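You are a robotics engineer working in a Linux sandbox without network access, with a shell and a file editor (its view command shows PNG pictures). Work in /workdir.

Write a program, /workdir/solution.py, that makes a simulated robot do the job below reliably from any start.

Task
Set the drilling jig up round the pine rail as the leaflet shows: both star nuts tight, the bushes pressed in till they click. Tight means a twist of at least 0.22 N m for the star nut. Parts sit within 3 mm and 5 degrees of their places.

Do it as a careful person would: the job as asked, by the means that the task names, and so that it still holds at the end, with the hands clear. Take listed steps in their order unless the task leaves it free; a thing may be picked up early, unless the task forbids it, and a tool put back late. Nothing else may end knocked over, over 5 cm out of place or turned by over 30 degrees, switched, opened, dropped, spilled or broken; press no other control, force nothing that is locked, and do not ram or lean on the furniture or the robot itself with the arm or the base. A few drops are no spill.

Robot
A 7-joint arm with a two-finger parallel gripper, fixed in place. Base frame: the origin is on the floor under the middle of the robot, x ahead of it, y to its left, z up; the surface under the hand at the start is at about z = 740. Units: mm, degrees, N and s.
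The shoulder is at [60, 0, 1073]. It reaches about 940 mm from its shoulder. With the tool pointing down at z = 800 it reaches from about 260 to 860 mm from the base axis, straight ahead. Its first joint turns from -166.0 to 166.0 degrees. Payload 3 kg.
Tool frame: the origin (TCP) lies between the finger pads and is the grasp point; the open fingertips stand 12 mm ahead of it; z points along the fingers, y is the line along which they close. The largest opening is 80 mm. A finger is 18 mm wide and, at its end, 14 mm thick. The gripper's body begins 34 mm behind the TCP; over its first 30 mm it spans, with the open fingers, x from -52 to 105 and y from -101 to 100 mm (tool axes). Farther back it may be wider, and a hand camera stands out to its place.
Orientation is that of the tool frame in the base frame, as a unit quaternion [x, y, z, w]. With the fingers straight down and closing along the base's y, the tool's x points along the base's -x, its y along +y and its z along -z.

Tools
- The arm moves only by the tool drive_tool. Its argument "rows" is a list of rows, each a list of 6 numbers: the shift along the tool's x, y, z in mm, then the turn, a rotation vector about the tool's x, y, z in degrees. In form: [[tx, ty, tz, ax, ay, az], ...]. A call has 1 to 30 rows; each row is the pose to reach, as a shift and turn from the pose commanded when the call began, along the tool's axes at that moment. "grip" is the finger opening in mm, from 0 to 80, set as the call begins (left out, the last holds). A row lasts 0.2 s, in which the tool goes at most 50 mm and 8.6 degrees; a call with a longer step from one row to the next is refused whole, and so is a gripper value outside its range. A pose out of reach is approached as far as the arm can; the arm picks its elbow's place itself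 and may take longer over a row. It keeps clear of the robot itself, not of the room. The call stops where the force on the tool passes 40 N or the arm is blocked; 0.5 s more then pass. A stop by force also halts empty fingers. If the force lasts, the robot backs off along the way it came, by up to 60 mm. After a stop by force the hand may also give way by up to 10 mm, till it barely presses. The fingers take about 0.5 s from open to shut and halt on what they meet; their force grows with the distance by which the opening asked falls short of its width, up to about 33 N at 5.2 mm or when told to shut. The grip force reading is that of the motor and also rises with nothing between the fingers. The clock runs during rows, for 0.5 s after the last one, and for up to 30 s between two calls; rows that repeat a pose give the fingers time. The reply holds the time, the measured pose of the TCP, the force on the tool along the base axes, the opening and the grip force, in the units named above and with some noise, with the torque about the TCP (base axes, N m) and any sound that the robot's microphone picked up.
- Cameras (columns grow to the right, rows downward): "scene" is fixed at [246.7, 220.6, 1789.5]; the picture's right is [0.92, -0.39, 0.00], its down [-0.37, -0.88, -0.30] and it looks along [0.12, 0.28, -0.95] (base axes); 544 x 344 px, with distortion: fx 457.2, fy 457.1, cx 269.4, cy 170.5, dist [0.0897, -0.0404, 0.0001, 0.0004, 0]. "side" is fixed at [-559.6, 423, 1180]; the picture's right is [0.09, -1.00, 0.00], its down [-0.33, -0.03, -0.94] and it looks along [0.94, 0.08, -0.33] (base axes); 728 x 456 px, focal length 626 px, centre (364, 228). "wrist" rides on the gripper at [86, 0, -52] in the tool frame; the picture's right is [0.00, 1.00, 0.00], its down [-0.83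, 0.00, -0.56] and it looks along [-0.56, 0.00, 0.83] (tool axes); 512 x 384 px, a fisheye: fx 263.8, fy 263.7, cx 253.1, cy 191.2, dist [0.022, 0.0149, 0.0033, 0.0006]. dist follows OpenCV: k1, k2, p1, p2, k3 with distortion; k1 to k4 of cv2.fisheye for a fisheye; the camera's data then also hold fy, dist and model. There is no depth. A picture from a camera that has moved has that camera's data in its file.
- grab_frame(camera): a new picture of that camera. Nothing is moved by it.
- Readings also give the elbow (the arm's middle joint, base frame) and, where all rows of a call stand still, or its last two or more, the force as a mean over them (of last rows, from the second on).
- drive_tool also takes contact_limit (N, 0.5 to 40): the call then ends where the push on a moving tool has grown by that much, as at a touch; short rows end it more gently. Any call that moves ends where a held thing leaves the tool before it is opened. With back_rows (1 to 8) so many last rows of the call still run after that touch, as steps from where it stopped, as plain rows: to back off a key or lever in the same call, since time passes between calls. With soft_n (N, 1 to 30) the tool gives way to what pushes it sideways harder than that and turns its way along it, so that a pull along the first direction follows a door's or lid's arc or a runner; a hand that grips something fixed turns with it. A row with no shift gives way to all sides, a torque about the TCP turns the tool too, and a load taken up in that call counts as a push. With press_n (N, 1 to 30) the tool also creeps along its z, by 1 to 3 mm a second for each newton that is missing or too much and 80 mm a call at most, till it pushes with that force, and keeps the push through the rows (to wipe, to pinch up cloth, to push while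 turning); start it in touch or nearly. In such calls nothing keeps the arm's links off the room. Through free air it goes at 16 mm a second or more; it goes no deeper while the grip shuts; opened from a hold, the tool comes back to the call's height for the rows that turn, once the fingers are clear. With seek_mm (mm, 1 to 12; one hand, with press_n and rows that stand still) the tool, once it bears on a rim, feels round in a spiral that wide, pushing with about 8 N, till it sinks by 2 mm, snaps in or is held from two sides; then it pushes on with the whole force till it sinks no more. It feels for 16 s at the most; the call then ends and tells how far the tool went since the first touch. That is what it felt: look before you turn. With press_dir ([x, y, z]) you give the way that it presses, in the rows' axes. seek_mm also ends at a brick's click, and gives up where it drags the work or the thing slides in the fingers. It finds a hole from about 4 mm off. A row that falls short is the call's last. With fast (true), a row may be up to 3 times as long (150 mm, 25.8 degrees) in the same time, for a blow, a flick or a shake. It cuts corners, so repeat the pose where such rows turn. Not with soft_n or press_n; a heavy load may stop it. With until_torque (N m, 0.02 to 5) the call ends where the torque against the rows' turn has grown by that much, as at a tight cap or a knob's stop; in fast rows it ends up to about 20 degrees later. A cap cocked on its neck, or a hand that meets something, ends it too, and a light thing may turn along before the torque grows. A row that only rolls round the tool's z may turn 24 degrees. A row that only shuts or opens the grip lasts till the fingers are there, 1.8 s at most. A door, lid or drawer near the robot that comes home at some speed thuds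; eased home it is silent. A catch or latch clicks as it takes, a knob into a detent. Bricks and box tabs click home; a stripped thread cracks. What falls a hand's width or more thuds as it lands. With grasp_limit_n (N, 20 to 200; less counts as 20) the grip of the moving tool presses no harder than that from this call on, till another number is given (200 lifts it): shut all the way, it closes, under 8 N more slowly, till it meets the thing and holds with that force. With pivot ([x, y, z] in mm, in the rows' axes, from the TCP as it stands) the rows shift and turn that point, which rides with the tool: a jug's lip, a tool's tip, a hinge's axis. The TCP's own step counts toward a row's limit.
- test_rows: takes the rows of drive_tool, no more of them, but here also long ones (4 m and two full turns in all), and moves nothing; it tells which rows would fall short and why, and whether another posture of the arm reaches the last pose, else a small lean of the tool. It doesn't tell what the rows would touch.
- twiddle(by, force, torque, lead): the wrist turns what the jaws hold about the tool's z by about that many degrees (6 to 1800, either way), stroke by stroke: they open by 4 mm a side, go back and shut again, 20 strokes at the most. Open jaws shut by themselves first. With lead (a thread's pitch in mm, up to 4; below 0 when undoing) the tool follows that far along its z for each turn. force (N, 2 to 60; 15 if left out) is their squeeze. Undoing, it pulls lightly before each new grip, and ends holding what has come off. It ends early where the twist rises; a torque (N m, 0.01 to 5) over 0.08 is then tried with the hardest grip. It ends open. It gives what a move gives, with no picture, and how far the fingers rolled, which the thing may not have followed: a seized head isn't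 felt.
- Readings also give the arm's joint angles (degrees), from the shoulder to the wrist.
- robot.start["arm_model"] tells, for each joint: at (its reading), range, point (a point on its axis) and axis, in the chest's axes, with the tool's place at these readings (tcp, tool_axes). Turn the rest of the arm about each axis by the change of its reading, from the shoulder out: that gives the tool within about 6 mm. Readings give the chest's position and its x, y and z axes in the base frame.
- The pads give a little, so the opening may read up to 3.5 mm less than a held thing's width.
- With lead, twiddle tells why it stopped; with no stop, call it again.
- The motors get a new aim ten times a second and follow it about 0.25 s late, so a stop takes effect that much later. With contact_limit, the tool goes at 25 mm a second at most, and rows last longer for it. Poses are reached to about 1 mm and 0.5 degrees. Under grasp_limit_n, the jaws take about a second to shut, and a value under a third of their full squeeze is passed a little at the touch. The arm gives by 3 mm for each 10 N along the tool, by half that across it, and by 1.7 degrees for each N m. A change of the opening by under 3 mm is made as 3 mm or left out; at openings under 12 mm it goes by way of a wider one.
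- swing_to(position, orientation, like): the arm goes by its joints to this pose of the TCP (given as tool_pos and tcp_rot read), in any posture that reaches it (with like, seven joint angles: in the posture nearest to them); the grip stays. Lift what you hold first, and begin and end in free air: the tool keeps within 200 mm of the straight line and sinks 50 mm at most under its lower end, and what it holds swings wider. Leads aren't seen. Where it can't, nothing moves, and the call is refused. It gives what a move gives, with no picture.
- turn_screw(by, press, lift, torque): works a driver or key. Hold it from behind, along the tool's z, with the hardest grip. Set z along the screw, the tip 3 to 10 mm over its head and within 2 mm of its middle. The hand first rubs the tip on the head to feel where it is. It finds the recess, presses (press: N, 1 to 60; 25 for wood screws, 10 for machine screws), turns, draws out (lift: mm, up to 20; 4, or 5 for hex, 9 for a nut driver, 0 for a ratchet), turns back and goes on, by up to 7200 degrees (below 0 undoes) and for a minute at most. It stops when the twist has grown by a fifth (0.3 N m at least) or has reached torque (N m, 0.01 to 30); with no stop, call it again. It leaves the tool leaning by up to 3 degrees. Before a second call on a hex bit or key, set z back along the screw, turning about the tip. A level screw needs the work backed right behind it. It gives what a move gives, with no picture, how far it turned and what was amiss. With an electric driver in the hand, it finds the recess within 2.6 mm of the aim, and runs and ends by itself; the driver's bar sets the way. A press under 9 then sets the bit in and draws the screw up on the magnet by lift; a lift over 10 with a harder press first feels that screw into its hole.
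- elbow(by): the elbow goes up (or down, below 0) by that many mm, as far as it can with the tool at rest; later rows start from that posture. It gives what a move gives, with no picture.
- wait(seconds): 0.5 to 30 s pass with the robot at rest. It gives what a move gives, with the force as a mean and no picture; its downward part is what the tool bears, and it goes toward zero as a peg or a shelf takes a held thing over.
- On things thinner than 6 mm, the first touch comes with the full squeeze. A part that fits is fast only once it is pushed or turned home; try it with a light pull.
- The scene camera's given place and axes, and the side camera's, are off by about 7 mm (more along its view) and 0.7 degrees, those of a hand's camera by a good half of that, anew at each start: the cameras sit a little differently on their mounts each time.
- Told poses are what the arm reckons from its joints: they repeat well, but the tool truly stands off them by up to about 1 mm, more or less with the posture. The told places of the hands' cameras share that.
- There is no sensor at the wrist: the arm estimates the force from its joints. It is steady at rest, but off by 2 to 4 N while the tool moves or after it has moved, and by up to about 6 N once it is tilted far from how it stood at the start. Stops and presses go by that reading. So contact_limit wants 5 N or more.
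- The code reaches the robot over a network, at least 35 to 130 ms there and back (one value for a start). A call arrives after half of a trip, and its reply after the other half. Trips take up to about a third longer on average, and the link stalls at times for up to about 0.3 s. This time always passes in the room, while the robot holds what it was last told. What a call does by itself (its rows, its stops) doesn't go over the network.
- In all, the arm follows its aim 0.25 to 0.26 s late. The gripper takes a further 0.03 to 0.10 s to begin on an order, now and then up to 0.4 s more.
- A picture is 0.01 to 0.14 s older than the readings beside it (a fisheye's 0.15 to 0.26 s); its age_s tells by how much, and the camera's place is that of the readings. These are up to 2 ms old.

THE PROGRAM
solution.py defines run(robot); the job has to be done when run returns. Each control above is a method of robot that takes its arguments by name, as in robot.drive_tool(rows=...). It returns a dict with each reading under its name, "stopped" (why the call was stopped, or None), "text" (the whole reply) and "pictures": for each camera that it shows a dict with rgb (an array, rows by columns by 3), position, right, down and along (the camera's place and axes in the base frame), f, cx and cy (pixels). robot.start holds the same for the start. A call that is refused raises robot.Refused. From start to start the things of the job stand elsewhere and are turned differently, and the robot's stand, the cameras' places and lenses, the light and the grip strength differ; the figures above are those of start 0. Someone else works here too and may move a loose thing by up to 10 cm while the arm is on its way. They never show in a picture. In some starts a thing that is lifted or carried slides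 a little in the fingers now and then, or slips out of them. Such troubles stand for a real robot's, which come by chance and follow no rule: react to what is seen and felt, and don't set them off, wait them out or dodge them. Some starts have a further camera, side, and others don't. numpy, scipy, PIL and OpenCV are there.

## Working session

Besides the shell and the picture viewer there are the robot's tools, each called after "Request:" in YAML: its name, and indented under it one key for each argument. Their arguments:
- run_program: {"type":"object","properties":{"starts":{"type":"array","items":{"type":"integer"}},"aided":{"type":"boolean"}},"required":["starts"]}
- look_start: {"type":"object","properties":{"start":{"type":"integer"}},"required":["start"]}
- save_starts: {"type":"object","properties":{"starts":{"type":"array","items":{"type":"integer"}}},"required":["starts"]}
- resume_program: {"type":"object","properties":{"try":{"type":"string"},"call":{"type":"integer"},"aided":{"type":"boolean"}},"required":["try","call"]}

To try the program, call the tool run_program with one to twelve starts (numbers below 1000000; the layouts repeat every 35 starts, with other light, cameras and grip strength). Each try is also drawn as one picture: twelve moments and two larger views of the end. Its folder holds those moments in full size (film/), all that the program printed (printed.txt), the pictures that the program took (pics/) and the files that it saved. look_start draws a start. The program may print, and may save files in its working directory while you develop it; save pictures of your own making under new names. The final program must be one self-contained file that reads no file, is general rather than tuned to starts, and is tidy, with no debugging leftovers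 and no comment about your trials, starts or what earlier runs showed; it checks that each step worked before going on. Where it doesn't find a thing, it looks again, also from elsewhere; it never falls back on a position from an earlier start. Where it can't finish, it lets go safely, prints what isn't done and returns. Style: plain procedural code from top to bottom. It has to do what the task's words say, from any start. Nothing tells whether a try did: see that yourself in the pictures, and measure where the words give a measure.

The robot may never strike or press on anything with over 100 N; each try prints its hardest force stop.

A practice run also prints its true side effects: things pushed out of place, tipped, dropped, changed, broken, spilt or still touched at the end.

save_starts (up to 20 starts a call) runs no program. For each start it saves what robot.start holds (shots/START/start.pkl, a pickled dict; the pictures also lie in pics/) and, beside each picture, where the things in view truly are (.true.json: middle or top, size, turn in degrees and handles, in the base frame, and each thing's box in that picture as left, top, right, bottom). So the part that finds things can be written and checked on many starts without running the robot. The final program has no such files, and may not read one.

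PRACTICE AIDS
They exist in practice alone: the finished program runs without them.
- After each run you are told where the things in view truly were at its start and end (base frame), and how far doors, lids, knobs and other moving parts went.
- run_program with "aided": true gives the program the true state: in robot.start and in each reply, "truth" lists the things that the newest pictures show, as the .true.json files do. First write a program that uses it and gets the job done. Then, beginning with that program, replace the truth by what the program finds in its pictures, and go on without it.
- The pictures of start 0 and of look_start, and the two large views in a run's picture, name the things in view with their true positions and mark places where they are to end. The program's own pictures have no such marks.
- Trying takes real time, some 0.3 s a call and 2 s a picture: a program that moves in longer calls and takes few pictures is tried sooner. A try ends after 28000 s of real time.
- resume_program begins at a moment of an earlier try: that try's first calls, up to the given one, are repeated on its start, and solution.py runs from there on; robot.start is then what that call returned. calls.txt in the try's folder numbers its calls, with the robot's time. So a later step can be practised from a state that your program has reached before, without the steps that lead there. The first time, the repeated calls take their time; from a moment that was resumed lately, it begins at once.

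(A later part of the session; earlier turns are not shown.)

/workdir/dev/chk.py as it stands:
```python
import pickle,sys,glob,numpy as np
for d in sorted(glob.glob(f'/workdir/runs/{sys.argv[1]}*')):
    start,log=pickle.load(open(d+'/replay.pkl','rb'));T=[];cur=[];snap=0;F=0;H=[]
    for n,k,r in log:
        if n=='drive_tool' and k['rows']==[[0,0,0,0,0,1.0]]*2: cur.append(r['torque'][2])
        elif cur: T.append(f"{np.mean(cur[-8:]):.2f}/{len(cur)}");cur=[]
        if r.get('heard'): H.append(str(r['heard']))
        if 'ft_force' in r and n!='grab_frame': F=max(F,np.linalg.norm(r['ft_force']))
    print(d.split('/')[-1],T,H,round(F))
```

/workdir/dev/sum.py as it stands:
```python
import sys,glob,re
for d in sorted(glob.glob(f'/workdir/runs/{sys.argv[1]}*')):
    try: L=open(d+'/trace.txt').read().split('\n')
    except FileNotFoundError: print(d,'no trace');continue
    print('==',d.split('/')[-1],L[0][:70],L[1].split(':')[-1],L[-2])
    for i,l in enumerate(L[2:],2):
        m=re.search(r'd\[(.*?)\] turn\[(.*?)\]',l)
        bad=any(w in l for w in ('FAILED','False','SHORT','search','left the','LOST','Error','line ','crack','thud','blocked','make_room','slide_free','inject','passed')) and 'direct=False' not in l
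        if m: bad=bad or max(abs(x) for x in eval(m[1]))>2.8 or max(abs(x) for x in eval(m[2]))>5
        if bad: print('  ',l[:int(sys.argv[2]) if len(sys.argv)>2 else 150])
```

Request:
run_program:
  starts: [100,101,102,103,104,105,106,107,108,109,110,111]

```text
start 100: the program ran to its end; ended at 848 s after 319 calls; force stops 1, the hardest at 40 N; side effects: none; picture: runs/038_start100/film.png
truly, at the start (base frame, mm): rest pad middle [388.0, 87.0, 746.0], turned 175.0 degrees; rest pad middle [767.0, 31.0, 746.0], turned -81.0 degrees; round locating stop middle [536.0, -316.0, 753.0], turned -78.0 degrees; round locating stop middle [482.0, -356.0, 753.0], turned -102.0 degrees; round locating stop middle [429.0, -51.0, 753.0], turned -128.0 degrees; pine rail blank middle [546.0, 283.0, 750.0], turned -11.0 degrees; spacer sleeve middle [683.0, 270.0, 756.0], turned -59.0 degrees; spacer sleeve middle [662.0, 97.0, 756.0], turned -57.0 degrees; drill plate middle [705.0, -95.0, 759.0], turned -90.0 degrees; drill bush middle [391.0, -110.0, 751.0], turned 65.0 degrees; drill bush middle [671.0, -377.0, 751.0], turned 176.0 degrees; star nut middle [789.0, -210.0, 754.0], turned 66.0 degrees; star nut middle [553.0, -486.0, 754.0], turned -114.0 degrees
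truly, at the end (base frame, mm): rest pad middle [582.0, -157.0, 762.0], turned 90.0 degrees; rest pad middle [582.0, -33.0, 762.0], turned -90.0 degrees; round locating stop middle [621.0, -33.0, 769.0], turned -79.0 degrees; round locating stop middle [544.0, -95.0, 769.0], turned -102.0 degrees; round locating stop middle [620.0, -157.0, 769.0], turned -124.0 degrees; pine rail blank middle [581.0, -95.0, 778.0], turned 90.0 degrees; spacer sleeve middle [582.0, -208.0, 772.0], turned -58.0 degrees; spacer sleeve middle [582.0, 18.0, 772.0], turned -57.0 degrees; drill plate middle [582.0, -95.0, 793.0], turned -90.0 degrees; drill bush middle [582.0, -165.0, 801.0], turned -40.0 degrees; drill bush middle [582.0, -25.0, 801.0], turned -95.0 degrees; star nut middle [582.0, 18.0, 812.0], turned 22.0 degrees; star nut middle [582.0, -208.0, 812.0], turned -163.0 degrees; jig leaflet middle [935.0, -117.0, 873.0], turned -91.0 degrees
The jig is set up.

start 101: the program ran to its end; ended at 841 s after 313 calls; force stops 0; side effects: none; picture: runs/038_start101/film.png
truly, at the start (base frame, mm): rest pad middle [413.0, 243.0, 746.0], turned 53.0 degrees; rest pad middle [723.0, 276.0, 746.0], turned 88.0 degrees; round locating stop middle [409.0, -393.0, 753.0], turned 21.0 degrees; round locating stop middle [820.0, -441.0, 753.0], turned 136.0 degrees; round locating stop middle [661.0, 329.0, 753.0], turned 91.0 degrees; pine rail blank middle [583.0, 180.0, 750.0], turned 88.0 degrees; spacer sleeve middle [659.0, 111.0, 756.0], turned 22.0 degrees; spacer sleeve middle [411.0, 87.0, 756.0], turned -14.0 degrees; drill plate middle [705.0, -95.0, 759.0], turned -90.0 degrees; drill bush middle [440.0, -20.0, 751.0], turned 82.0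 degrees; drill bush middle [354.0, -257.0, 751.0], turned -40.0 degrees; star nut middle [728.0, -341.0, 754.0], turned 14.0 degrees; star nut middle [456.0, -268.0, 754.0], turned 12.0 degrees
truly, at the end (base frame, mm): rest pad middle [582.0, -157.0, 762.0], turned -90.0 degrees; rest pad middle [582.0, -33.0, 762.0], turned 90.0 degrees; round locating stop middle [621.0, -33.0, 769.0], turned 19.0 degrees; round locating stop middle [544.0, -95.0, 769.0], turned -11.0 degrees; round locating stop middle [620.0, -157.0, 769.0], turned -1.0 degrees; pine rail blank middle [583.0, -96.0, 778.0], turned 90.0 degrees; spacer sleeve middle [582.0, -208.0, 772.0], turned 23.0 degrees; spacer sleeve middle [582.0, 18.0, 772.0], turned -13.0 degrees; drill plate middle [582.0, -95.0, 793.0], turned -90.0 degrees; drill bush middle [582.0, -25.0, 801.0], turned 172.0 degrees; drill bush middle [582.0, -165.0, 801.0], turned -116.0 degrees; star nut middle [582.0, -208.0, 812.0], turned -38.0 degrees; star nut middle [582.0, 18.0, 812.0], turned -39.0 degrees; jig leaflet middle [915.0, -116.0, 873.0], turned -85.0 degrees
The jig is set up.

start 102: the program ran to its end; ended at 817 s after 307 calls; force stops 0; side effects: none; picture: runs/038_start102/film.png
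truly, at the start (base frame, mm): rest pad middle [701.0, 53.0, 746.0], turned -163.0 degrees; rest pad middle [482.0, 290.0, 746.0], turned -67.0 degrees; round locating stop middle [752.0, -335.0, 753.0], turned -65.0 degrees; round locating stop middle [568.0, -552.0, 753.0], turned 162.0 degrees; round locating stop middle [617.0, 131.0, 753.0], turned 56.0 degrees; pine rail blank middle [462.0, 148.0, 750.0], turned -28.0 degrees; spacer sleeve middle [698.0, 159.0, 756.0], turned -102.0 degrees; spacer sleeve middle [428.0, -16.0, 756.0], turned -130.0 degrees; drill plate middle [705.0, -145.0, 759.0], turned -90.0 degrees; drill bush middle [756.0, -243.0, 751.0], turned -139.0 degrees; drill bush middle [542.0, -428.0, 751.0], turned -121.0 degrees; star nut middle [457.0, -173.0, 754.0], turned 39.0 degrees; star nut middle [706.0, -402.0, 754.0], turned -33.0 degrees
truly, at the end (base frame, mm): rest pad middle [582.0, -83.0, 762.0], turned 90.0 degrees; rest pad middle [582.0, -207.0, 762.0], turned -90.0 degrees; round locating stop middle [621.0, -83.0, 769.0], turned -63.0 degrees; round locating stop middle [544.0, -145.0, 769.0], turned -108.0 degrees; round locating stop middle [621.0, -207.0, 769.0], turned 56.0 degrees; pine rail blank middle [583.0, -145.0, 778.0], turned 90.0 degrees; spacer sleeve middle [582.0, -258.0, 772.0], turned -147.0 degrees; spacer sleeve middle [582.0, -32.0, 772.0], turned -130.0 degrees; drill plate middle [582.0, -145.0, 793.0], turned -90.0 degrees; drill bush middle [582.0, -215.0, 801.0], turned 145.0 degrees; drill bush middle [582.0, -75.0, 801.0], turned -32.0 degrees; star nut middle [582.0, -32.0, 812.0], turned -40.0 degrees; star nut middle [582.0, -258.0, 812.0], turned -107.0 degrees; jig leaflet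 middle [908.0, -278.0, 873.0], turned -84.0 degrees
The jig is set up.

start 103: the program ran to its end; ended at 822 s after 313 calls; force stops 0; side effects: none; picture: runs/038_start103/film.png
truly, at the start (base frame, mm): rest pad middle [359.0, 603.0, 746.0], turned -106.0 degrees; rest pad middle [501.0, 655.0, 746.0], turned 143.0 degrees; round locating stop middle [703.0, 388.0, 753.0], turned 109.0 degrees; round locating stop middle [613.0, 234.0, 753.0], turned 62.0 degrees; round locating stop middle [345.0, 739.0, 753.0], turned 93.0 degrees; pine rail blank middle [174.0, 635.0, 750.0], turned 158.0 degrees; spacer sleeve middle [445.0, 309.0, 756.0], turned 50.0 degrees; spacer sleeve middle [233.0, 309.0, 756.0], turned -101.0 degrees; drill plate middle [566.0, 502.0, 759.0], turned -45.0 degrees; drill bush middle [440.0, 248.0, 751.0], turned 8.0 degrees; drill bush middle [671.0, 120.0, 751.0], turned 90.0 degrees; star nut middle [781.0, 190.0, 754.0], turned 163.0 degrees; star nut middle [617.0, 539.0, 754.0], turned -58.0 degrees
truly, at the end (base frame, mm): rest pad middle [523.0, 372.0, 762.0], turned 135.0 degrees; rest pad middle [435.0, 459.0, 762.0], turned 135.0 degrees; round locating stop middle [550.0, 399.0, 769.0], turned 107.0 degrees; round locating stop middle [462.0, 486.0, 769.0], turned 59.0 degrees; round locating stop middle [451.0, 388.0, 769.0], turned 94.0 degrees; pine rail blank middle [479.0, 415.0, 778.0], turned 135.0 degrees; spacer sleeve middle [399.0, 495.0, 772.0], turned 50.0 degrees; spacer sleeve middle [559.0, 335.0, 772.0], turned -147.0 degrees; drill plate middle [478.0, 415.0, 793.0], turned -45.0 degrees; drill bush middle [429.0, 465.0, 801.0], turned 98.0 degrees; drill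 bush middle [528.0, 366.0, 801.0], turned 45.0 degrees; star nut middle [559.0, 335.0, 812.0], turned -175.0 degrees; star nut middle [399.0, 495.0, 812.0], turned -114.0 degrees; jig leaflet middle [726.0, 653.0, 873.0], turned -47.0 degrees
The jig is set up.

start 104: the program ran to its end; ended at 843 s after 311 calls; force stops 0; side effects: none; picture: runs/038_start104/film.png
truly, at the start (base frame, mm): rest pad middle [762.0, -98.0, 746.0], turned -27.0 degrees; rest pad middle [771.0, 50.0, 746.0], turned 52.0 degrees; round locating stop middle [460.0, -479.0, 753.0], turned 154.0 degrees; round locating stop middle [710.0, -513.0, 753.0], turned 178.0 degrees; round locating stop middle [681.0, 93.0, 753.0], turned 58.0 degrees; pine rail blank middle [471.0, 49.0, 750.0], turned -127.0 degrees; spacer sleeve middle [691.0, 257.0, 756.0], turned 95.0 degrees; spacer sleeve middle [661.0, 156.0, 756.0], turned 137.0 degrees; drill plate middle [705.0, -145.0, 759.0], turned -90.0 degrees; drill bush middle [461.0, -228.0, 751.0], turned 53.0 degrees; drill bush middle [544.0, -543.0, 751.0], turned -8.0 degrees; star nut middle [712.0, -424.0, 754.0], turned 57.0 degrees; star nut middle [337.0, -408.0, 754.0], turned -35.0 degrees
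truly, at the end (base frame, mm): rest pad middle [582.0, -207.0, 762.0], turned -90.0 degrees; rest pad middle [582.0, -84.0, 762.0], turned 90.0 degrees; round locating stop middle [621.0, -83.0, 769.0], turned 152.0 degrees; round locating stop middle [544.0, -145.0, 769.0], turned -150.0 degrees; round locating stop middle [620.0, -207.0, 769.0], turned 75.0 degrees; pine rail blank middle [581.0, -145.0, 778.0], turned -90.0 degrees; spacer sleeve middle [582.0, -259.0, 772.0], turned 95.0 degrees; spacer sleeve middle [582.0, -32.0, 772.0], turned 137.0 degrees; drill plate middle [582.0, -146.0, 793.0], turned -90.0 degrees; drill bush middle [582.0, -76.0, 801.0], turned 143.0 degrees; drill bush middle [581.0, -216.0, 801.0], turned -82.0 degrees; star nut middle [582.0, -32.0, 812.0], turned 22.0 degrees; star nut middle [582.0, -258.0, 812.0], turned -39.0 degrees; jig leaflet middle [933.0, -226.0, 873.0], turned -87.0 degrees
The jig is set up.

start 105: the program ran to its end; ended at 1130 s after 443 calls; force stops 0; side effects: none; picture: runs/038_start105/film.png
truly, at the start (base frame, mm): rest pad middle [172.0, 558.0, 746.0], turned 138.0 degrees; rest pad middle [136.0, 705.0, 746.0], turned 49.0 degrees; round locating stop middle [606.0, 226.0, 753.0], turned -100.0 degrees; round locating stop middle [597.0, 438.0, 753.0], turned 110.0 degrees; round locating stop middle [292.0, 797.0, 753.0], turned 25.0 degrees; pine rail blank middle [53.0, 672.0, 750.0], turned 140.0 degrees; spacer sleeve middle [276.0, 700.0, 756.0], turned -157.0 degrees; spacer sleeve middle [277.0, 415.0, 756.0], turned 74.0 degrees; drill plate middle [460.0, 608.0, 759.0], turned -45.0 degrees; drill bush middle [676.0, 417.0, 751.0], turned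 -89.0 degrees; drill bush middle [537.0, 197.0, 751.0], turned 174.0 degrees; star nut middle [256.0, 328.0, 754.0], turned 178.0 degrees; star nut middle [421.0, 293.0, 754.0], turned 24.0 degrees
truly, at the end (base frame, mm): rest pad middle [329.0, 565.0, 762.0], turned 135.0 degrees; rest pad middle [416.0, 477.0, 762.0], turned -45.0 degrees; round locating stop middle [444.0, 505.0, 769.0], turned -79.0 degrees; round locating stop middle [356.0, 592.0, 769.0], turned 109.0 degrees; round locating stop middle [346.0, 494.0, 769.0], turned -13.0 degrees; pine rail blank middle [373.0, 521.0, 778.0], turned 135.0 degrees; spacer sleeve middle [293.0, 601.0, 772.0], turned 145.0 degrees; spacer sleeve middle [453.0, 442.0, 772.0], turned 64.0 degrees; drill plate middle [373.0, 521.0, 793.0], turned -45.0 degrees; drill bush middle [323.0, 570.0, 801.0], turned 2.0 degrees; drill bush middle [422.0, 471.0, 801.0], turned 74.0 degrees; star nut middle [293.0, 601.0, 812.0], turned 67.0 degrees; star nut middle [453.0, 441.0, 812.0], turned -55.0 degrees; jig leaflet middle [641.0, 657.0, 873.0], turned -43.0 degrees
The pad has slipped out of the fingers.
The sleeve has slipped out of the fingers.
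The sleeve has slipped out of the fingers.
The jig is set up.

start 106: the program ran to its end; ended at 956 s after 390 calls; force stops 0; side effects: none; picture: runs/038_start106/film.png
truly, at the start (base frame, mm): rest pad middle [168.0, 794.0, 746.0], turned -16.0 degrees; rest pad middle [104.0, 737.0, 746.0], turned -25.0 degrees; round locating stop middle [492.0, 510.0, 753.0], turned -111.0 degrees; round locating stop middle [680.0, 471.0, 753.0], turned 152.0 degrees; round locating stop middle [237.0, 853.0, 753.0], turned -52.0 degrees; pine rail blank middle [35.0, 580.0, 750.0], turned -2.0 degrees; spacer sleeve middle [208.0, 536.0, 756.0], turned 13.0 degrees; spacer sleeve middle [67.0, 834.0, 756.0], turned 55.0 degrees; drill plate middle [389.0, 679.0, 759.0], turned -45.0 degrees; drill bush middle [585.0, 393.0, 751.0], turned 9.0 degrees; drill bush middle [577.0, 461.0, 751.0], turned 60.0 degrees; star nut middle [495.0, 666.0, 754.0], turned 63.0 degrees; star nut middle [371.0, 390.0, 754.0], turned -117.0 degrees
truly, at the end (base frame, mm): rest pad middle [346.0, 548.0, 762.0], turned -45.0 degrees; rest pad middle [258.0, 636.0, 762.0], turned -45.0 degrees; round locating stop middle [285.0, 663.0, 769.0], turned -97.0 degrees; round locating stop middle [373.0, 575.0, 769.0], turned 106.0 degrees; round locating stop middle [275.0, 565.0, 769.0], turned 172.0 degrees; pine rail blank middle [302.0, 592.0, 778.0], turned -45.0 degrees; spacer sleeve middle [222.0, 672.0, 772.0], turned 13.0 degrees; spacer sleeve middle [382.0, 512.0, 772.0], turned -35.0 degrees; drill plate middle [301.0, 592.0, 793.0], turned -45.0 degrees; drill bush middle [351.0, 542.0, 801.0], turned -170.0 degrees; drill bush middle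 [252.0, 642.0, 801.0], turned 149.0 degrees; star nut middle [382.0, 512.0, 812.0], turned -116.0 degrees; star nut middle [222.0, 672.0, 812.0], turned 126.0 degrees; jig leaflet middle [558.0, 842.0, 873.0], turned -46.0 degrees
The pad has slipped out of the fingers.
The sleeve has slipped out of the fingers.
The jig is set up.

start 107: the program ran to its end; ended at 905 s after 364 calls; force stops 0; side effects: none; picture: runs/038_start107/film.png
truly, at the start (base frame, mm): rest pad middle [742.0, -29.0, 746.0], turned -178.0 degrees; rest pad middle [363.0, 198.0, 746.0], turned 33.0 degrees; round locating stop middle [756.0, -366.0, 753.0], turned 15.0 degrees; round locating stop middle [359.0, -278.0, 753.0], turned 62.0 degrees; round locating stop middle [676.0, 181.0, 753.0], turned 17.0 degrees; pine rail blank middle [432.0, 338.0, 750.0], turned -169.0 degrees; spacer sleeve middle [756.0, 31.0, 756.0], turned 91.0 degrees; spacer sleeve middle [581.0, 414.0, 756.0], turned -87.0 degrees; drill plate middle [705.0, 5.0, 759.0], turned -90.0 degrees; drill bush middle [675.0, -186.0, 751.0], turned 126.0 degrees; drill bush middle [812.0, -98.0, 751.0], turned -19.0 degrees; star nut middle [683.0, -281.0, 754.0], turned -86.0 degrees; star nut middle [392.0, -48.0, 754.0], turned 133.0 degrees
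truly, at the end (base frame, mm): rest pad middle [582.0, -57.0, 762.0], turned 90.0 degrees; rest pad middle [582.0, 67.0, 762.0], turned -90.0 degrees; round locating stop middle [544.0, 5.0, 769.0], turned 76.0 degrees; round locating stop middle [621.0, -57.0, 769.0], turned 79.0 degrees; round locating stop middle [621.0, 67.0, 769.0], turned 16.0 degrees; pine rail blank middle [582.0, 4.0, 778.0], turned -90.0 degrees; spacer sleeve middle [582.0, 118.0, 772.0], turned 78.0 degrees; spacer sleeve middle [582.0, -109.0, 772.0], turned -168.0 degrees; drill plate middle [582.0, 5.0, 793.0], turned -90.0 degrees; drill bush middle [582.0, 75.0, 801.0], turned -165.0 degrees; drill bush middle [582.0, -65.0, 801.0], turned -94.0 degrees; star nut middle [582.0, -108.0, 812.0], turned -98.0 degrees; star nut middle [582.0, 118.0, 812.0], turned 18.0 degrees; jig leaflet middle [943.0, 12.0, 873.0], turned -90.0 degrees
The pad has slipped out of the fingers.
The pad has slipped out of the fingers.
The jig is set up.

start 108: the program ran to its end; ended at 870 s after 321 calls; force stops 0; side effects: none; picture: runs/038_start108/film.png
truly, at the start (base frame, mm): rest pad middle [540.0, 546.0, 746.0], turned -130.0 degrees; rest pad middle [407.0, 569.0, 746.0], turned 10.0 degrees; round locating stop middle [806.0, 2.0, 753.0], turned 178.0 degrees; round locating stop middle [733.0, -17.0, 753.0], turned 18.0 degrees; round locating stop middle [490.0, 627.0, 753.0], turned -153.0 degrees; pine rail blank middle [246.0, 381.0, 750.0], turned -177.0 degrees; spacer sleeve middle [622.0, 519.0, 756.0], turned 138.0 degrees; spacer sleeve middle [556.0, 597.0, 756.0], turned 73.0 degrees; drill plate middle [672.0, 396.0, 759.0], turned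 -45.0 degrees; drill bush middle [594.0, 69.0, 751.0], turned -11.0 degrees; drill bush middle [711.0, 119.0, 751.0], turned -27.0 degrees; star nut middle [768.0, 253.0, 754.0], turned -154.0 degrees; star nut middle [889.0, 285.0, 754.0], turned 31.0 degrees
truly, at the end (base frame, mm): rest pad middle [629.0, 265.0, 762.0], turned 135.0 degrees; rest pad middle [541.0, 353.0, 762.0], turned -46.0 degrees; round locating stop middle [558.0, 282.0, 769.0], turned -107.0 degrees; round locating stop middle [568.0, 380.0, 769.0], turned 19.0 degrees; round locating stop middle [656.0, 292.0, 769.0], turned 163.0 degrees; pine rail blank middle [586.0, 308.0, 778.0], turned 135.0 degrees; spacer sleeve middle [505.0, 389.0, 772.0], turned 141.0 degrees; spacer sleeve middle [664.0, 229.0, 772.0], turned 58.0 degrees; drill plate middle [585.0, 309.0, 793.0], turned -45.0 degrees; drill bush middle [535.0, 359.0, 801.0], turned 79.0 degrees; drill bush middle [634.0, 260.0, 801.0], turned -132.0 degrees; star nut middle [505.0, 389.0, 812.0], turned 62.0 degrees; star nut middle [665.0, 229.0, 812.0], turned 8.0 degrees; jig leaflet middle [777.0, 608.0, 873.0], turned -48.0 degrees
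The jig is set up.

start 109: the program ran to its end; ended at 966 s after 367 calls; force stops 0; side effects: none; picture: runs/038_start109/film.png
truly, at the start (base frame, mm): rest pad middle [320.0, 724.0, 746.0], turned -142.0 degrees; rest pad middle [316.0, 837.0, 746.0], turned -97.0 degrees; round locating stop middle [333.0, 326.0, 753.0], turned 116.0 degrees; round locating stop middle [677.0, 569.0, 753.0], turned -28.0 degrees; round locating stop middle [171.0, 828.0, 753.0], turned -25.0 degrees; pine rail blank middle [189.0, 722.0, 750.0], turned 28.0 degrees; spacer sleeve middle [64.0, 794.0, 756.0], turned 150.0 degrees; spacer sleeve middle [80.0, 589.0, 756.0], turned 129.0 degrees; drill plate middle [460.0, 608.0, 759.0], turned -45.0 degrees; drill bush middle [470.0, 380.0, 752.0], turned 134.0 degrees; drill bush middle [719.0, 322.0, 751.0], turned 115.0 degrees; star nut middle [291.0, 416.0, 754.0], turned -158.0 degrees; star nut middle [650.0, 399.0, 754.0], turned 32.0 degrees
truly, at the end (base frame, mm): rest pad middle [329.0, 565.0, 762.0], turned 135.0 degrees; rest pad middle [417.0, 477.0, 762.0], turned 135.0 degrees; round locating stop middle [356.0, 592.0, 769.0], turned 117.0 degrees; round locating stop middle [345.0, 494.0, 769.0], turned -73.0 degrees; round locating stop middle [444.0, 505.0, 769.0], turned -101.0 degrees; pine rail blank middle [373.0, 522.0, 778.0], turned 135.0 degrees; spacer sleeve middle [453.0, 441.0, 772.0], turned 75.0 degrees; spacer sleeve middle [292.0, 601.0, 772.0], turned 54.0 degrees; drill plate middle [372.0, 521.0, 793.0], turned -45.0 degrees; drill bush middle [421.0, 472.0, 801.0], turned 4.0 degrees; drill bush middle [323.0, 571.0, 801.0], turned -154.0 degrees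; star nut middle [293.0, 601.0, 812.0], turned 67.0 degrees; star nut middle [452.0, 441.0, 812.0], turned 7.0 degrees; jig leaflet middle [561.0, 808.0, 873.0], turned -48.0 degrees
The jig is set up.

start 110: the program ran to its end; ended at 987 s after 398 calls; force stops 0; side effects: none; picture: runs/038_start110/film.png
truly, at the start (base frame, mm): rest pad middle [508.0, 542.0, 746.0], turned 163.0 degrees; rest pad middle [322.0, 360.0, 746.0], turned 80.0 degrees; round locating stop middle [681.0, 119.0, 753.0], turned -174.0 degrees; round locating stop middle [909.0, 179.0, 753.0], turned 94.0 degrees; round locating stop middle [312.0, 245.0, 753.0], turned -151.0 degrees; pine rail blank middle [364.0, 629.0, 750.0], turned -158.0 degrees; spacer sleeve middle [244.0, 391.0, 756.0], turned 95.0 degrees; spacer sleeve middle [434.0, 443.0, 756.0], turned -113.0 degrees; drill plate middle [672.0, 396.0, 759.0], turned -45.0 degrees; drill bush middle [832.0, 191.0, 751.0], turned -126.0 degrees; drill bush middle [799.0, 39.0, 751.0], turned 98.0 degrees; star nut middle [478.0, 185.0, 754.0], turned -138.0 degrees; star nut middle [659.0, 33.0, 754.0], turned 178.0 degrees; thumb nut middle [185.0, 673.0, 747.0], turned -45.0 degrees; lock ring middle [254.0, 732.0, 748.0], turned -45.0 degrees; baffle disc middle [129.0, 730.0, 745.0], turned -45.0 degrees
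truly, at the end (base frame, mm): rest pad middle [541.0, 353.0, 762.0], turned 135.0 degrees; rest pad middle [629.0, 265.0, 762.0], turned -45.0 degrees; round locating stop middle [568.0, 380.0, 769.0], turned -173.0 degrees; round locating stop middle [558.0, 282.0, 769.0], turned 93.0 degrees; round locating stop middle [656.0, 292.0, 769.0], turned 165.0 degrees; pine rail blank middle [585.0, 309.0, 778.0], turned -45.0 degrees; spacer sleeve middle [665.0, 229.0, 772.0], turned 34.0 degrees; spacer sleeve middle [505.0, 389.0, 772.0], turned -144.0 degrees; drill plate middle [585.0, 309.0, 793.0], turned -45.0 degrees; drill bush middle [535.0, 359.0, 801.0], turned -35.0 degrees; drill bush middle [634.0, 260.0, 801.0], turned 19.0 degrees; star nut middle [665.0, 229.0, 812.0], turned -173.0 degrees; star nut middle [505.0, 389.0, 812.0], turned -179.0 degrees; jig leaflet middle [832.0, 478.0, 873.0], turned -56.0 degrees
The bush has slipped out of the fingers.
The jig is set up.

start 111: the program ran to its end; ended at 843 s after 320 calls; force stops 0; side effects: none; picture: runs/038_start111/film.png
truly, at the start (base frame, mm): rest pad middle [412.0, 19.0, 746.0], turned 103.0 degrees; rest pad middle [431.0, -66.0, 746.0], turned 42.0 degrees; round locating stop middle [557.0, -393.0, 753.0], turned 170.0 degrees; round locating stop middle [446.0, -321.0, 753.0], turned -151.0 degrees; round locating stop middle [565.0, 197.0, 753.0], turned 172.0 degrees; pine rail blank middle [382.0, 178.0, 750.0], turned -102.0 degrees; spacer sleeve middle [704.0, 223.0, 756.0], turned 34.0 degrees; spacer sleeve middle [591.0, 389.0, 756.0], turned -65.0 degrees; drill plate middle [705.0, -45.0, 759.0], turned -90.0 degrees; drill bush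 middle [686.0, -394.0, 751.0], turned 11.0 degrees; drill bush middle [534.0, -249.0, 751.0], turned -162.0 degrees; star nut middle [485.0, -378.0, 754.0], turned 167.0 degrees; star nut middle [720.0, -315.0, 754.0], turned 78.0 degrees; jig leaflet middle [887.0, -95.0, 873.0], turned -81.0 degrees
truly, at the end (base frame, mm): rest pad middle [582.0, 17.0, 762.0], turned 90.0 degrees; rest pad middle [582.0, -107.0, 762.0], turned 90.0 degrees; round locating stop middle [544.0, -45.0, 769.0], turned -175.0 degrees; round locating stop middle [621.0, 17.0, 769.0], turned -149.0 degrees; round locating stop middle [620.0, -107.0, 769.0], turned 169.0 degrees; pine rail blank middle [582.0, -45.0, 778.0], turned -90.0 degrees; spacer sleeve middle [582.0, 68.0, 772.0], turned 35.0 degrees; spacer sleeve middle [582.0, -158.0, 772.0], turned -125.0 degrees; drill plate middle [582.0, -45.0, 793.0], turned -90.0 degrees; drill bush middle [582.0, -115.0, 801.0], turned -124.0 degrees; drill bush middle [582.0, 25.0, 801.0], turned -87.0 degrees; star nut middle [582.0, -158.0, 812.0], turned 136.0 degrees; star nut middle [582.0, 68.0, 812.0], turned 14.0 degrees; jig leaflet middle [887.0, -95.0, 873.0], turned -81.0 degrees
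The jig is set up.
```

```bash
cd /workdir && python3 dev/chk.py 038; python3 dev/sum.py 038 120 | head -80; ls; ls shots | head -50
```

```text
038_start100 ['0.42/12', '0.44/17'] ['snap', 'snap'] 29
038_start101 ['0.40/12', '0.42/13'] ['snap', 'snap'] 26
038_start102 ['0.41/12', '0.46/22'] ['snap', 'snap'] 26
038_start103 ['0.40/13', '0.49/12'] ['snap', 'snap'] 29
038_start104 ['0.42/12', '0.54/12'] ['snap', 'snap'] 28
038_start105 ['0.70/12', '0.48/13'] ['snap', 'snap'] 28
038_start106 ['0.42/13', '0.41/12'] ['snap', 'snap'] 31
038_start107 ['0.45/18', '0.44/12'] ['snap', 'snap'] 27
038_start108 ['0.42/16', '0.41/12'] ['snap', 'snap'] 31
038_start109 ['0.51/12', '0.44/12'] ['snap', 'snap'] 28
038_start110 ['0.41/17', '0.48/12'] ['snap', 'snap'] 27
038_start111 ['0.41/19', '0.41/18'] ['snap', 'snap'] 28
== 038_start100 [26 40s] calibrate: share 0.99 mount [91.6, 4.9, -55.2] z0 740.3  [19.0, 259.0] -2 cpu 47
   [212 533s] measure_hold: True d[-0.1, 0.0, 4.6] turn[-0.0, 2.2, 0.0] open 34.9
   [212 533s] insert: False off [-0.7, 0.3, 10.4, 0.0, -2.4, 0.2]
   [286]   drive_tool stopped in row 2: the force on the tool passed its limit at 40 N (the readings are from af snap
== 038_start101 [25 38s] calibrate: share 0.93 mount [84.0, 3.4, -49.2] z0 739.9  [33.0, 240.0] 5 cpu 49
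== 038_start102 [26 39s] calibrate: share 0.98 mount [90.0, 3.3, -59.2] z0 740.4  [145.0, 232.0] 6 cpu 46
== 038_start103 [25 39s] calibrate: share 0.98 mount [77.6, 0.7, -46.3] z0 739.9  [-13.0, 250.0] -3 cpu 46
== 038_start104 [27 42s] calibrate: share 0.99 mount [88.4, -1.0, -53.0] z0 740.7  [85.0, 258.0] 3 cpu 49
== 038_start105 [26 39s] calibrate: share 1.01 mount [83.1, -2.2, -50.7] z0 740.4  [97.0, 192.0] 2 cpu 91
   [48 104s] pick_up: pad[-298.0, -37.9, 6.0] up1.00 yaw-176 s1.00 FAILED
   [54 119s] search: pad[-201.4, -59.9, 6.0] up1.00 yaw180 s1.03
   [62]   drive_tool stopped in row 17: the held thing left the tool; the commanded pose is now the measured on 
   [62 139s] travel: SHORT of [62.2, -0.3, 50.6, -270.0, -0.7, 0.0] at [62.6, -1.2, 99.6, -269.8, -0.7, 0.5]
   [64 143s] insert: False LOST
   [70 152s] seated: pad False NONE
   [76 167s] search: pad[52.6, -16.4, 28.9] up0.00 yaw100 s0.97
   [159 324s] measure_hold: True d[3.5, -0.0, -3.7] turn[-0.1, -1.3, -0.0] open 29.0
   [164 332s] measure_hold: True d[-3.1, 0.1, 3.3] turn[-0.0, 3.3, 0.0] open 29.0
   [179]   drive_tool stopped in row 8: the held thing left the tool; the commanded pose is now the measured one 
   [179 354s] travel: SHORT of [-112.8, -0.9, 106.6, 90.0, 0.7, 0.0] at [-90.1, -28.0, 119.3, 89.7, -0.3, -0.2]
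   [181 359s] insert: False LOST
   [187 366s] seated: sleeve False NONE
   [193 386s] search: sleeve[25.2, -94.0, 11.9] up0.00 yaw-116 s0.94; sleeve[-194.2, 55.8, 16.0] up1.00 yaw0 s0.99
   [241]   drive_tool stopped in row 4: the held thing left the tool; the commanded pose is now the measured one 
   [241 493s] travel: SHORT of [113.2, -1.3, 106.9, 90.0, -1.2, 0.0] at [-359.1, -195.6, 119.5, -195.6, 0.1, -0.1]
   [243 497s] insert: False LOST
   [245 501s] search: sleeve[-453.5, -275.2, 11.9] up0.00 yaw-49 s0.94
== 038_start106 [28 42s] calibrate: share 0.99 mount [85.9, 3.2, -48.1] z0 740.1  [4.0, 265.0] -1 cpu 65
   [66]   drive_tool stopped in row 5: the held thing left the tool; the commanded pose is now the measured one 
   [68 124s] pick_up: pad[-237.5, 50.8, 6.0] up1.00 yaw119 s1.00 FAILED
   [74 137s] search: pad[-235.3, 51.2, 6.0] up1.00 yaw119 s0.98
   [189]   drive_tool stopped in row 5: the held thing left the tool; the commanded pose is now the measured one 
   [191 334s] pick_up: sleeve[-338.7, 6.6, 16.0] up1.00 yaw-0 s0.98 FAILED
   [193 339s] search: sleeve[-334.7, 6.4, 16.0] up1.00 yaw0 s0.94
   [214 380s] measure_hold: True d[0.5, 0.0, 3.4] turn[-0.1, 0.2, -0.0] open 22.8
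== 038_start107 [26 40s] calibrate: share 1.00 mount [86.7, -0.2, -56.2] z0 739.6  [-7.0, 267.0] 1 cpu 53
   [34]   drive_tool stopped in row 10: the held thing left the tool; the commanded pose is now the measured on 
   [34 77s] travel: SHORT of [-62.2, -1.1, 51.0, 90.0, -0.5, -0.0] at [-147.9, -141.3, 99.6, -190.1, -0.5, -0.2]
   [36 82s] insert: False LOST
   [38 86s] search: pad[33.5, 160.1, 6.0] up1.00 yaw-178 s1.00; pad[-160.0, -186.8, 6.0] up1.00 yaw-180 s1.03
   [59 123s] measure_hold: False d[0.0, 0.0, 0.0] turn[0.0, 0.0, 0.0] open 41.6
   [61]   drive_tool stopped in row 17: the held thing left the tool; the commanded pose is now the measured on 
   [61 129s] travel: SHORT of [-260.0, 80.0, 52.0, 113.6, 20.1, 0.0] at [-260.6, 81.2, 53.3, -246.3, 19.8, 0.1]
   [65 136s] search: pad[-255.5, 80.5, 6.0] up1.00 yaw-159 s1.01
   [219 394s] measure_hold: True d[5.3, -0.2, -2.4] turn[0.3, 2.1, -0.3] open 39.1
== 038_start108 [28 43s] calibrate: share 0.98 mount [86.7, 1.1, -52.5] z0 740.1  [-80.0, 254.0] -3 cpu 46
   [145 283s] measure_hold: True d[-3.2, 0.2, 0.1] turn[-0.1, 0.2, -0.2] open 44.6
== 038_start109 [27 43s] calibrate: share 1.01 mount [91.4, -4.0, -55.9] z0 740.5  [-76.0, 243.0] -3 cpu 54
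== 038_start110 [25 38s] calibrate: share 0.98 mount [83.5, 3.2, -51.2] z0 740.6  [40.0, 202.0] -10 cpu 59
   [193 350s] measure_hold: True d[-0.1, -0.1, 5.2] turn[0.1, 2.0, -0.0] open 35.0
   [193 350s] insert: False off [0.1, -0.4, 11.8, 0.0, -1.9, 0.2]
   [315]   drive_tool stopped in row 5: the held thing left the tool; the commanded pose is now the measured one 
   [317 847s] pick_up: bush[343.6, -37.4, 11.5] up1.00 yaw0 s0.97 FAILED
   [319 852s] search: bush[372.2, -8.1, 11.5] up-1.00 yaw0 s0.90
== 038_start111 [25 37s] calibrate: share 1.00 mount [84.1, -1.2, -52.8] z0 740.2  [65.0, 211.0] 9 cpu 45
dev
mk.sh
pics
runs
shots
solution.py
src
src_old
start0
0
1
10
11
12
13
14
15
16
17
18
19
2
20
21
22
23
24
25
26
27
28
29
3
30
31
32
33
34
35
36
37
38
39
4
5
6
7
8
9
```

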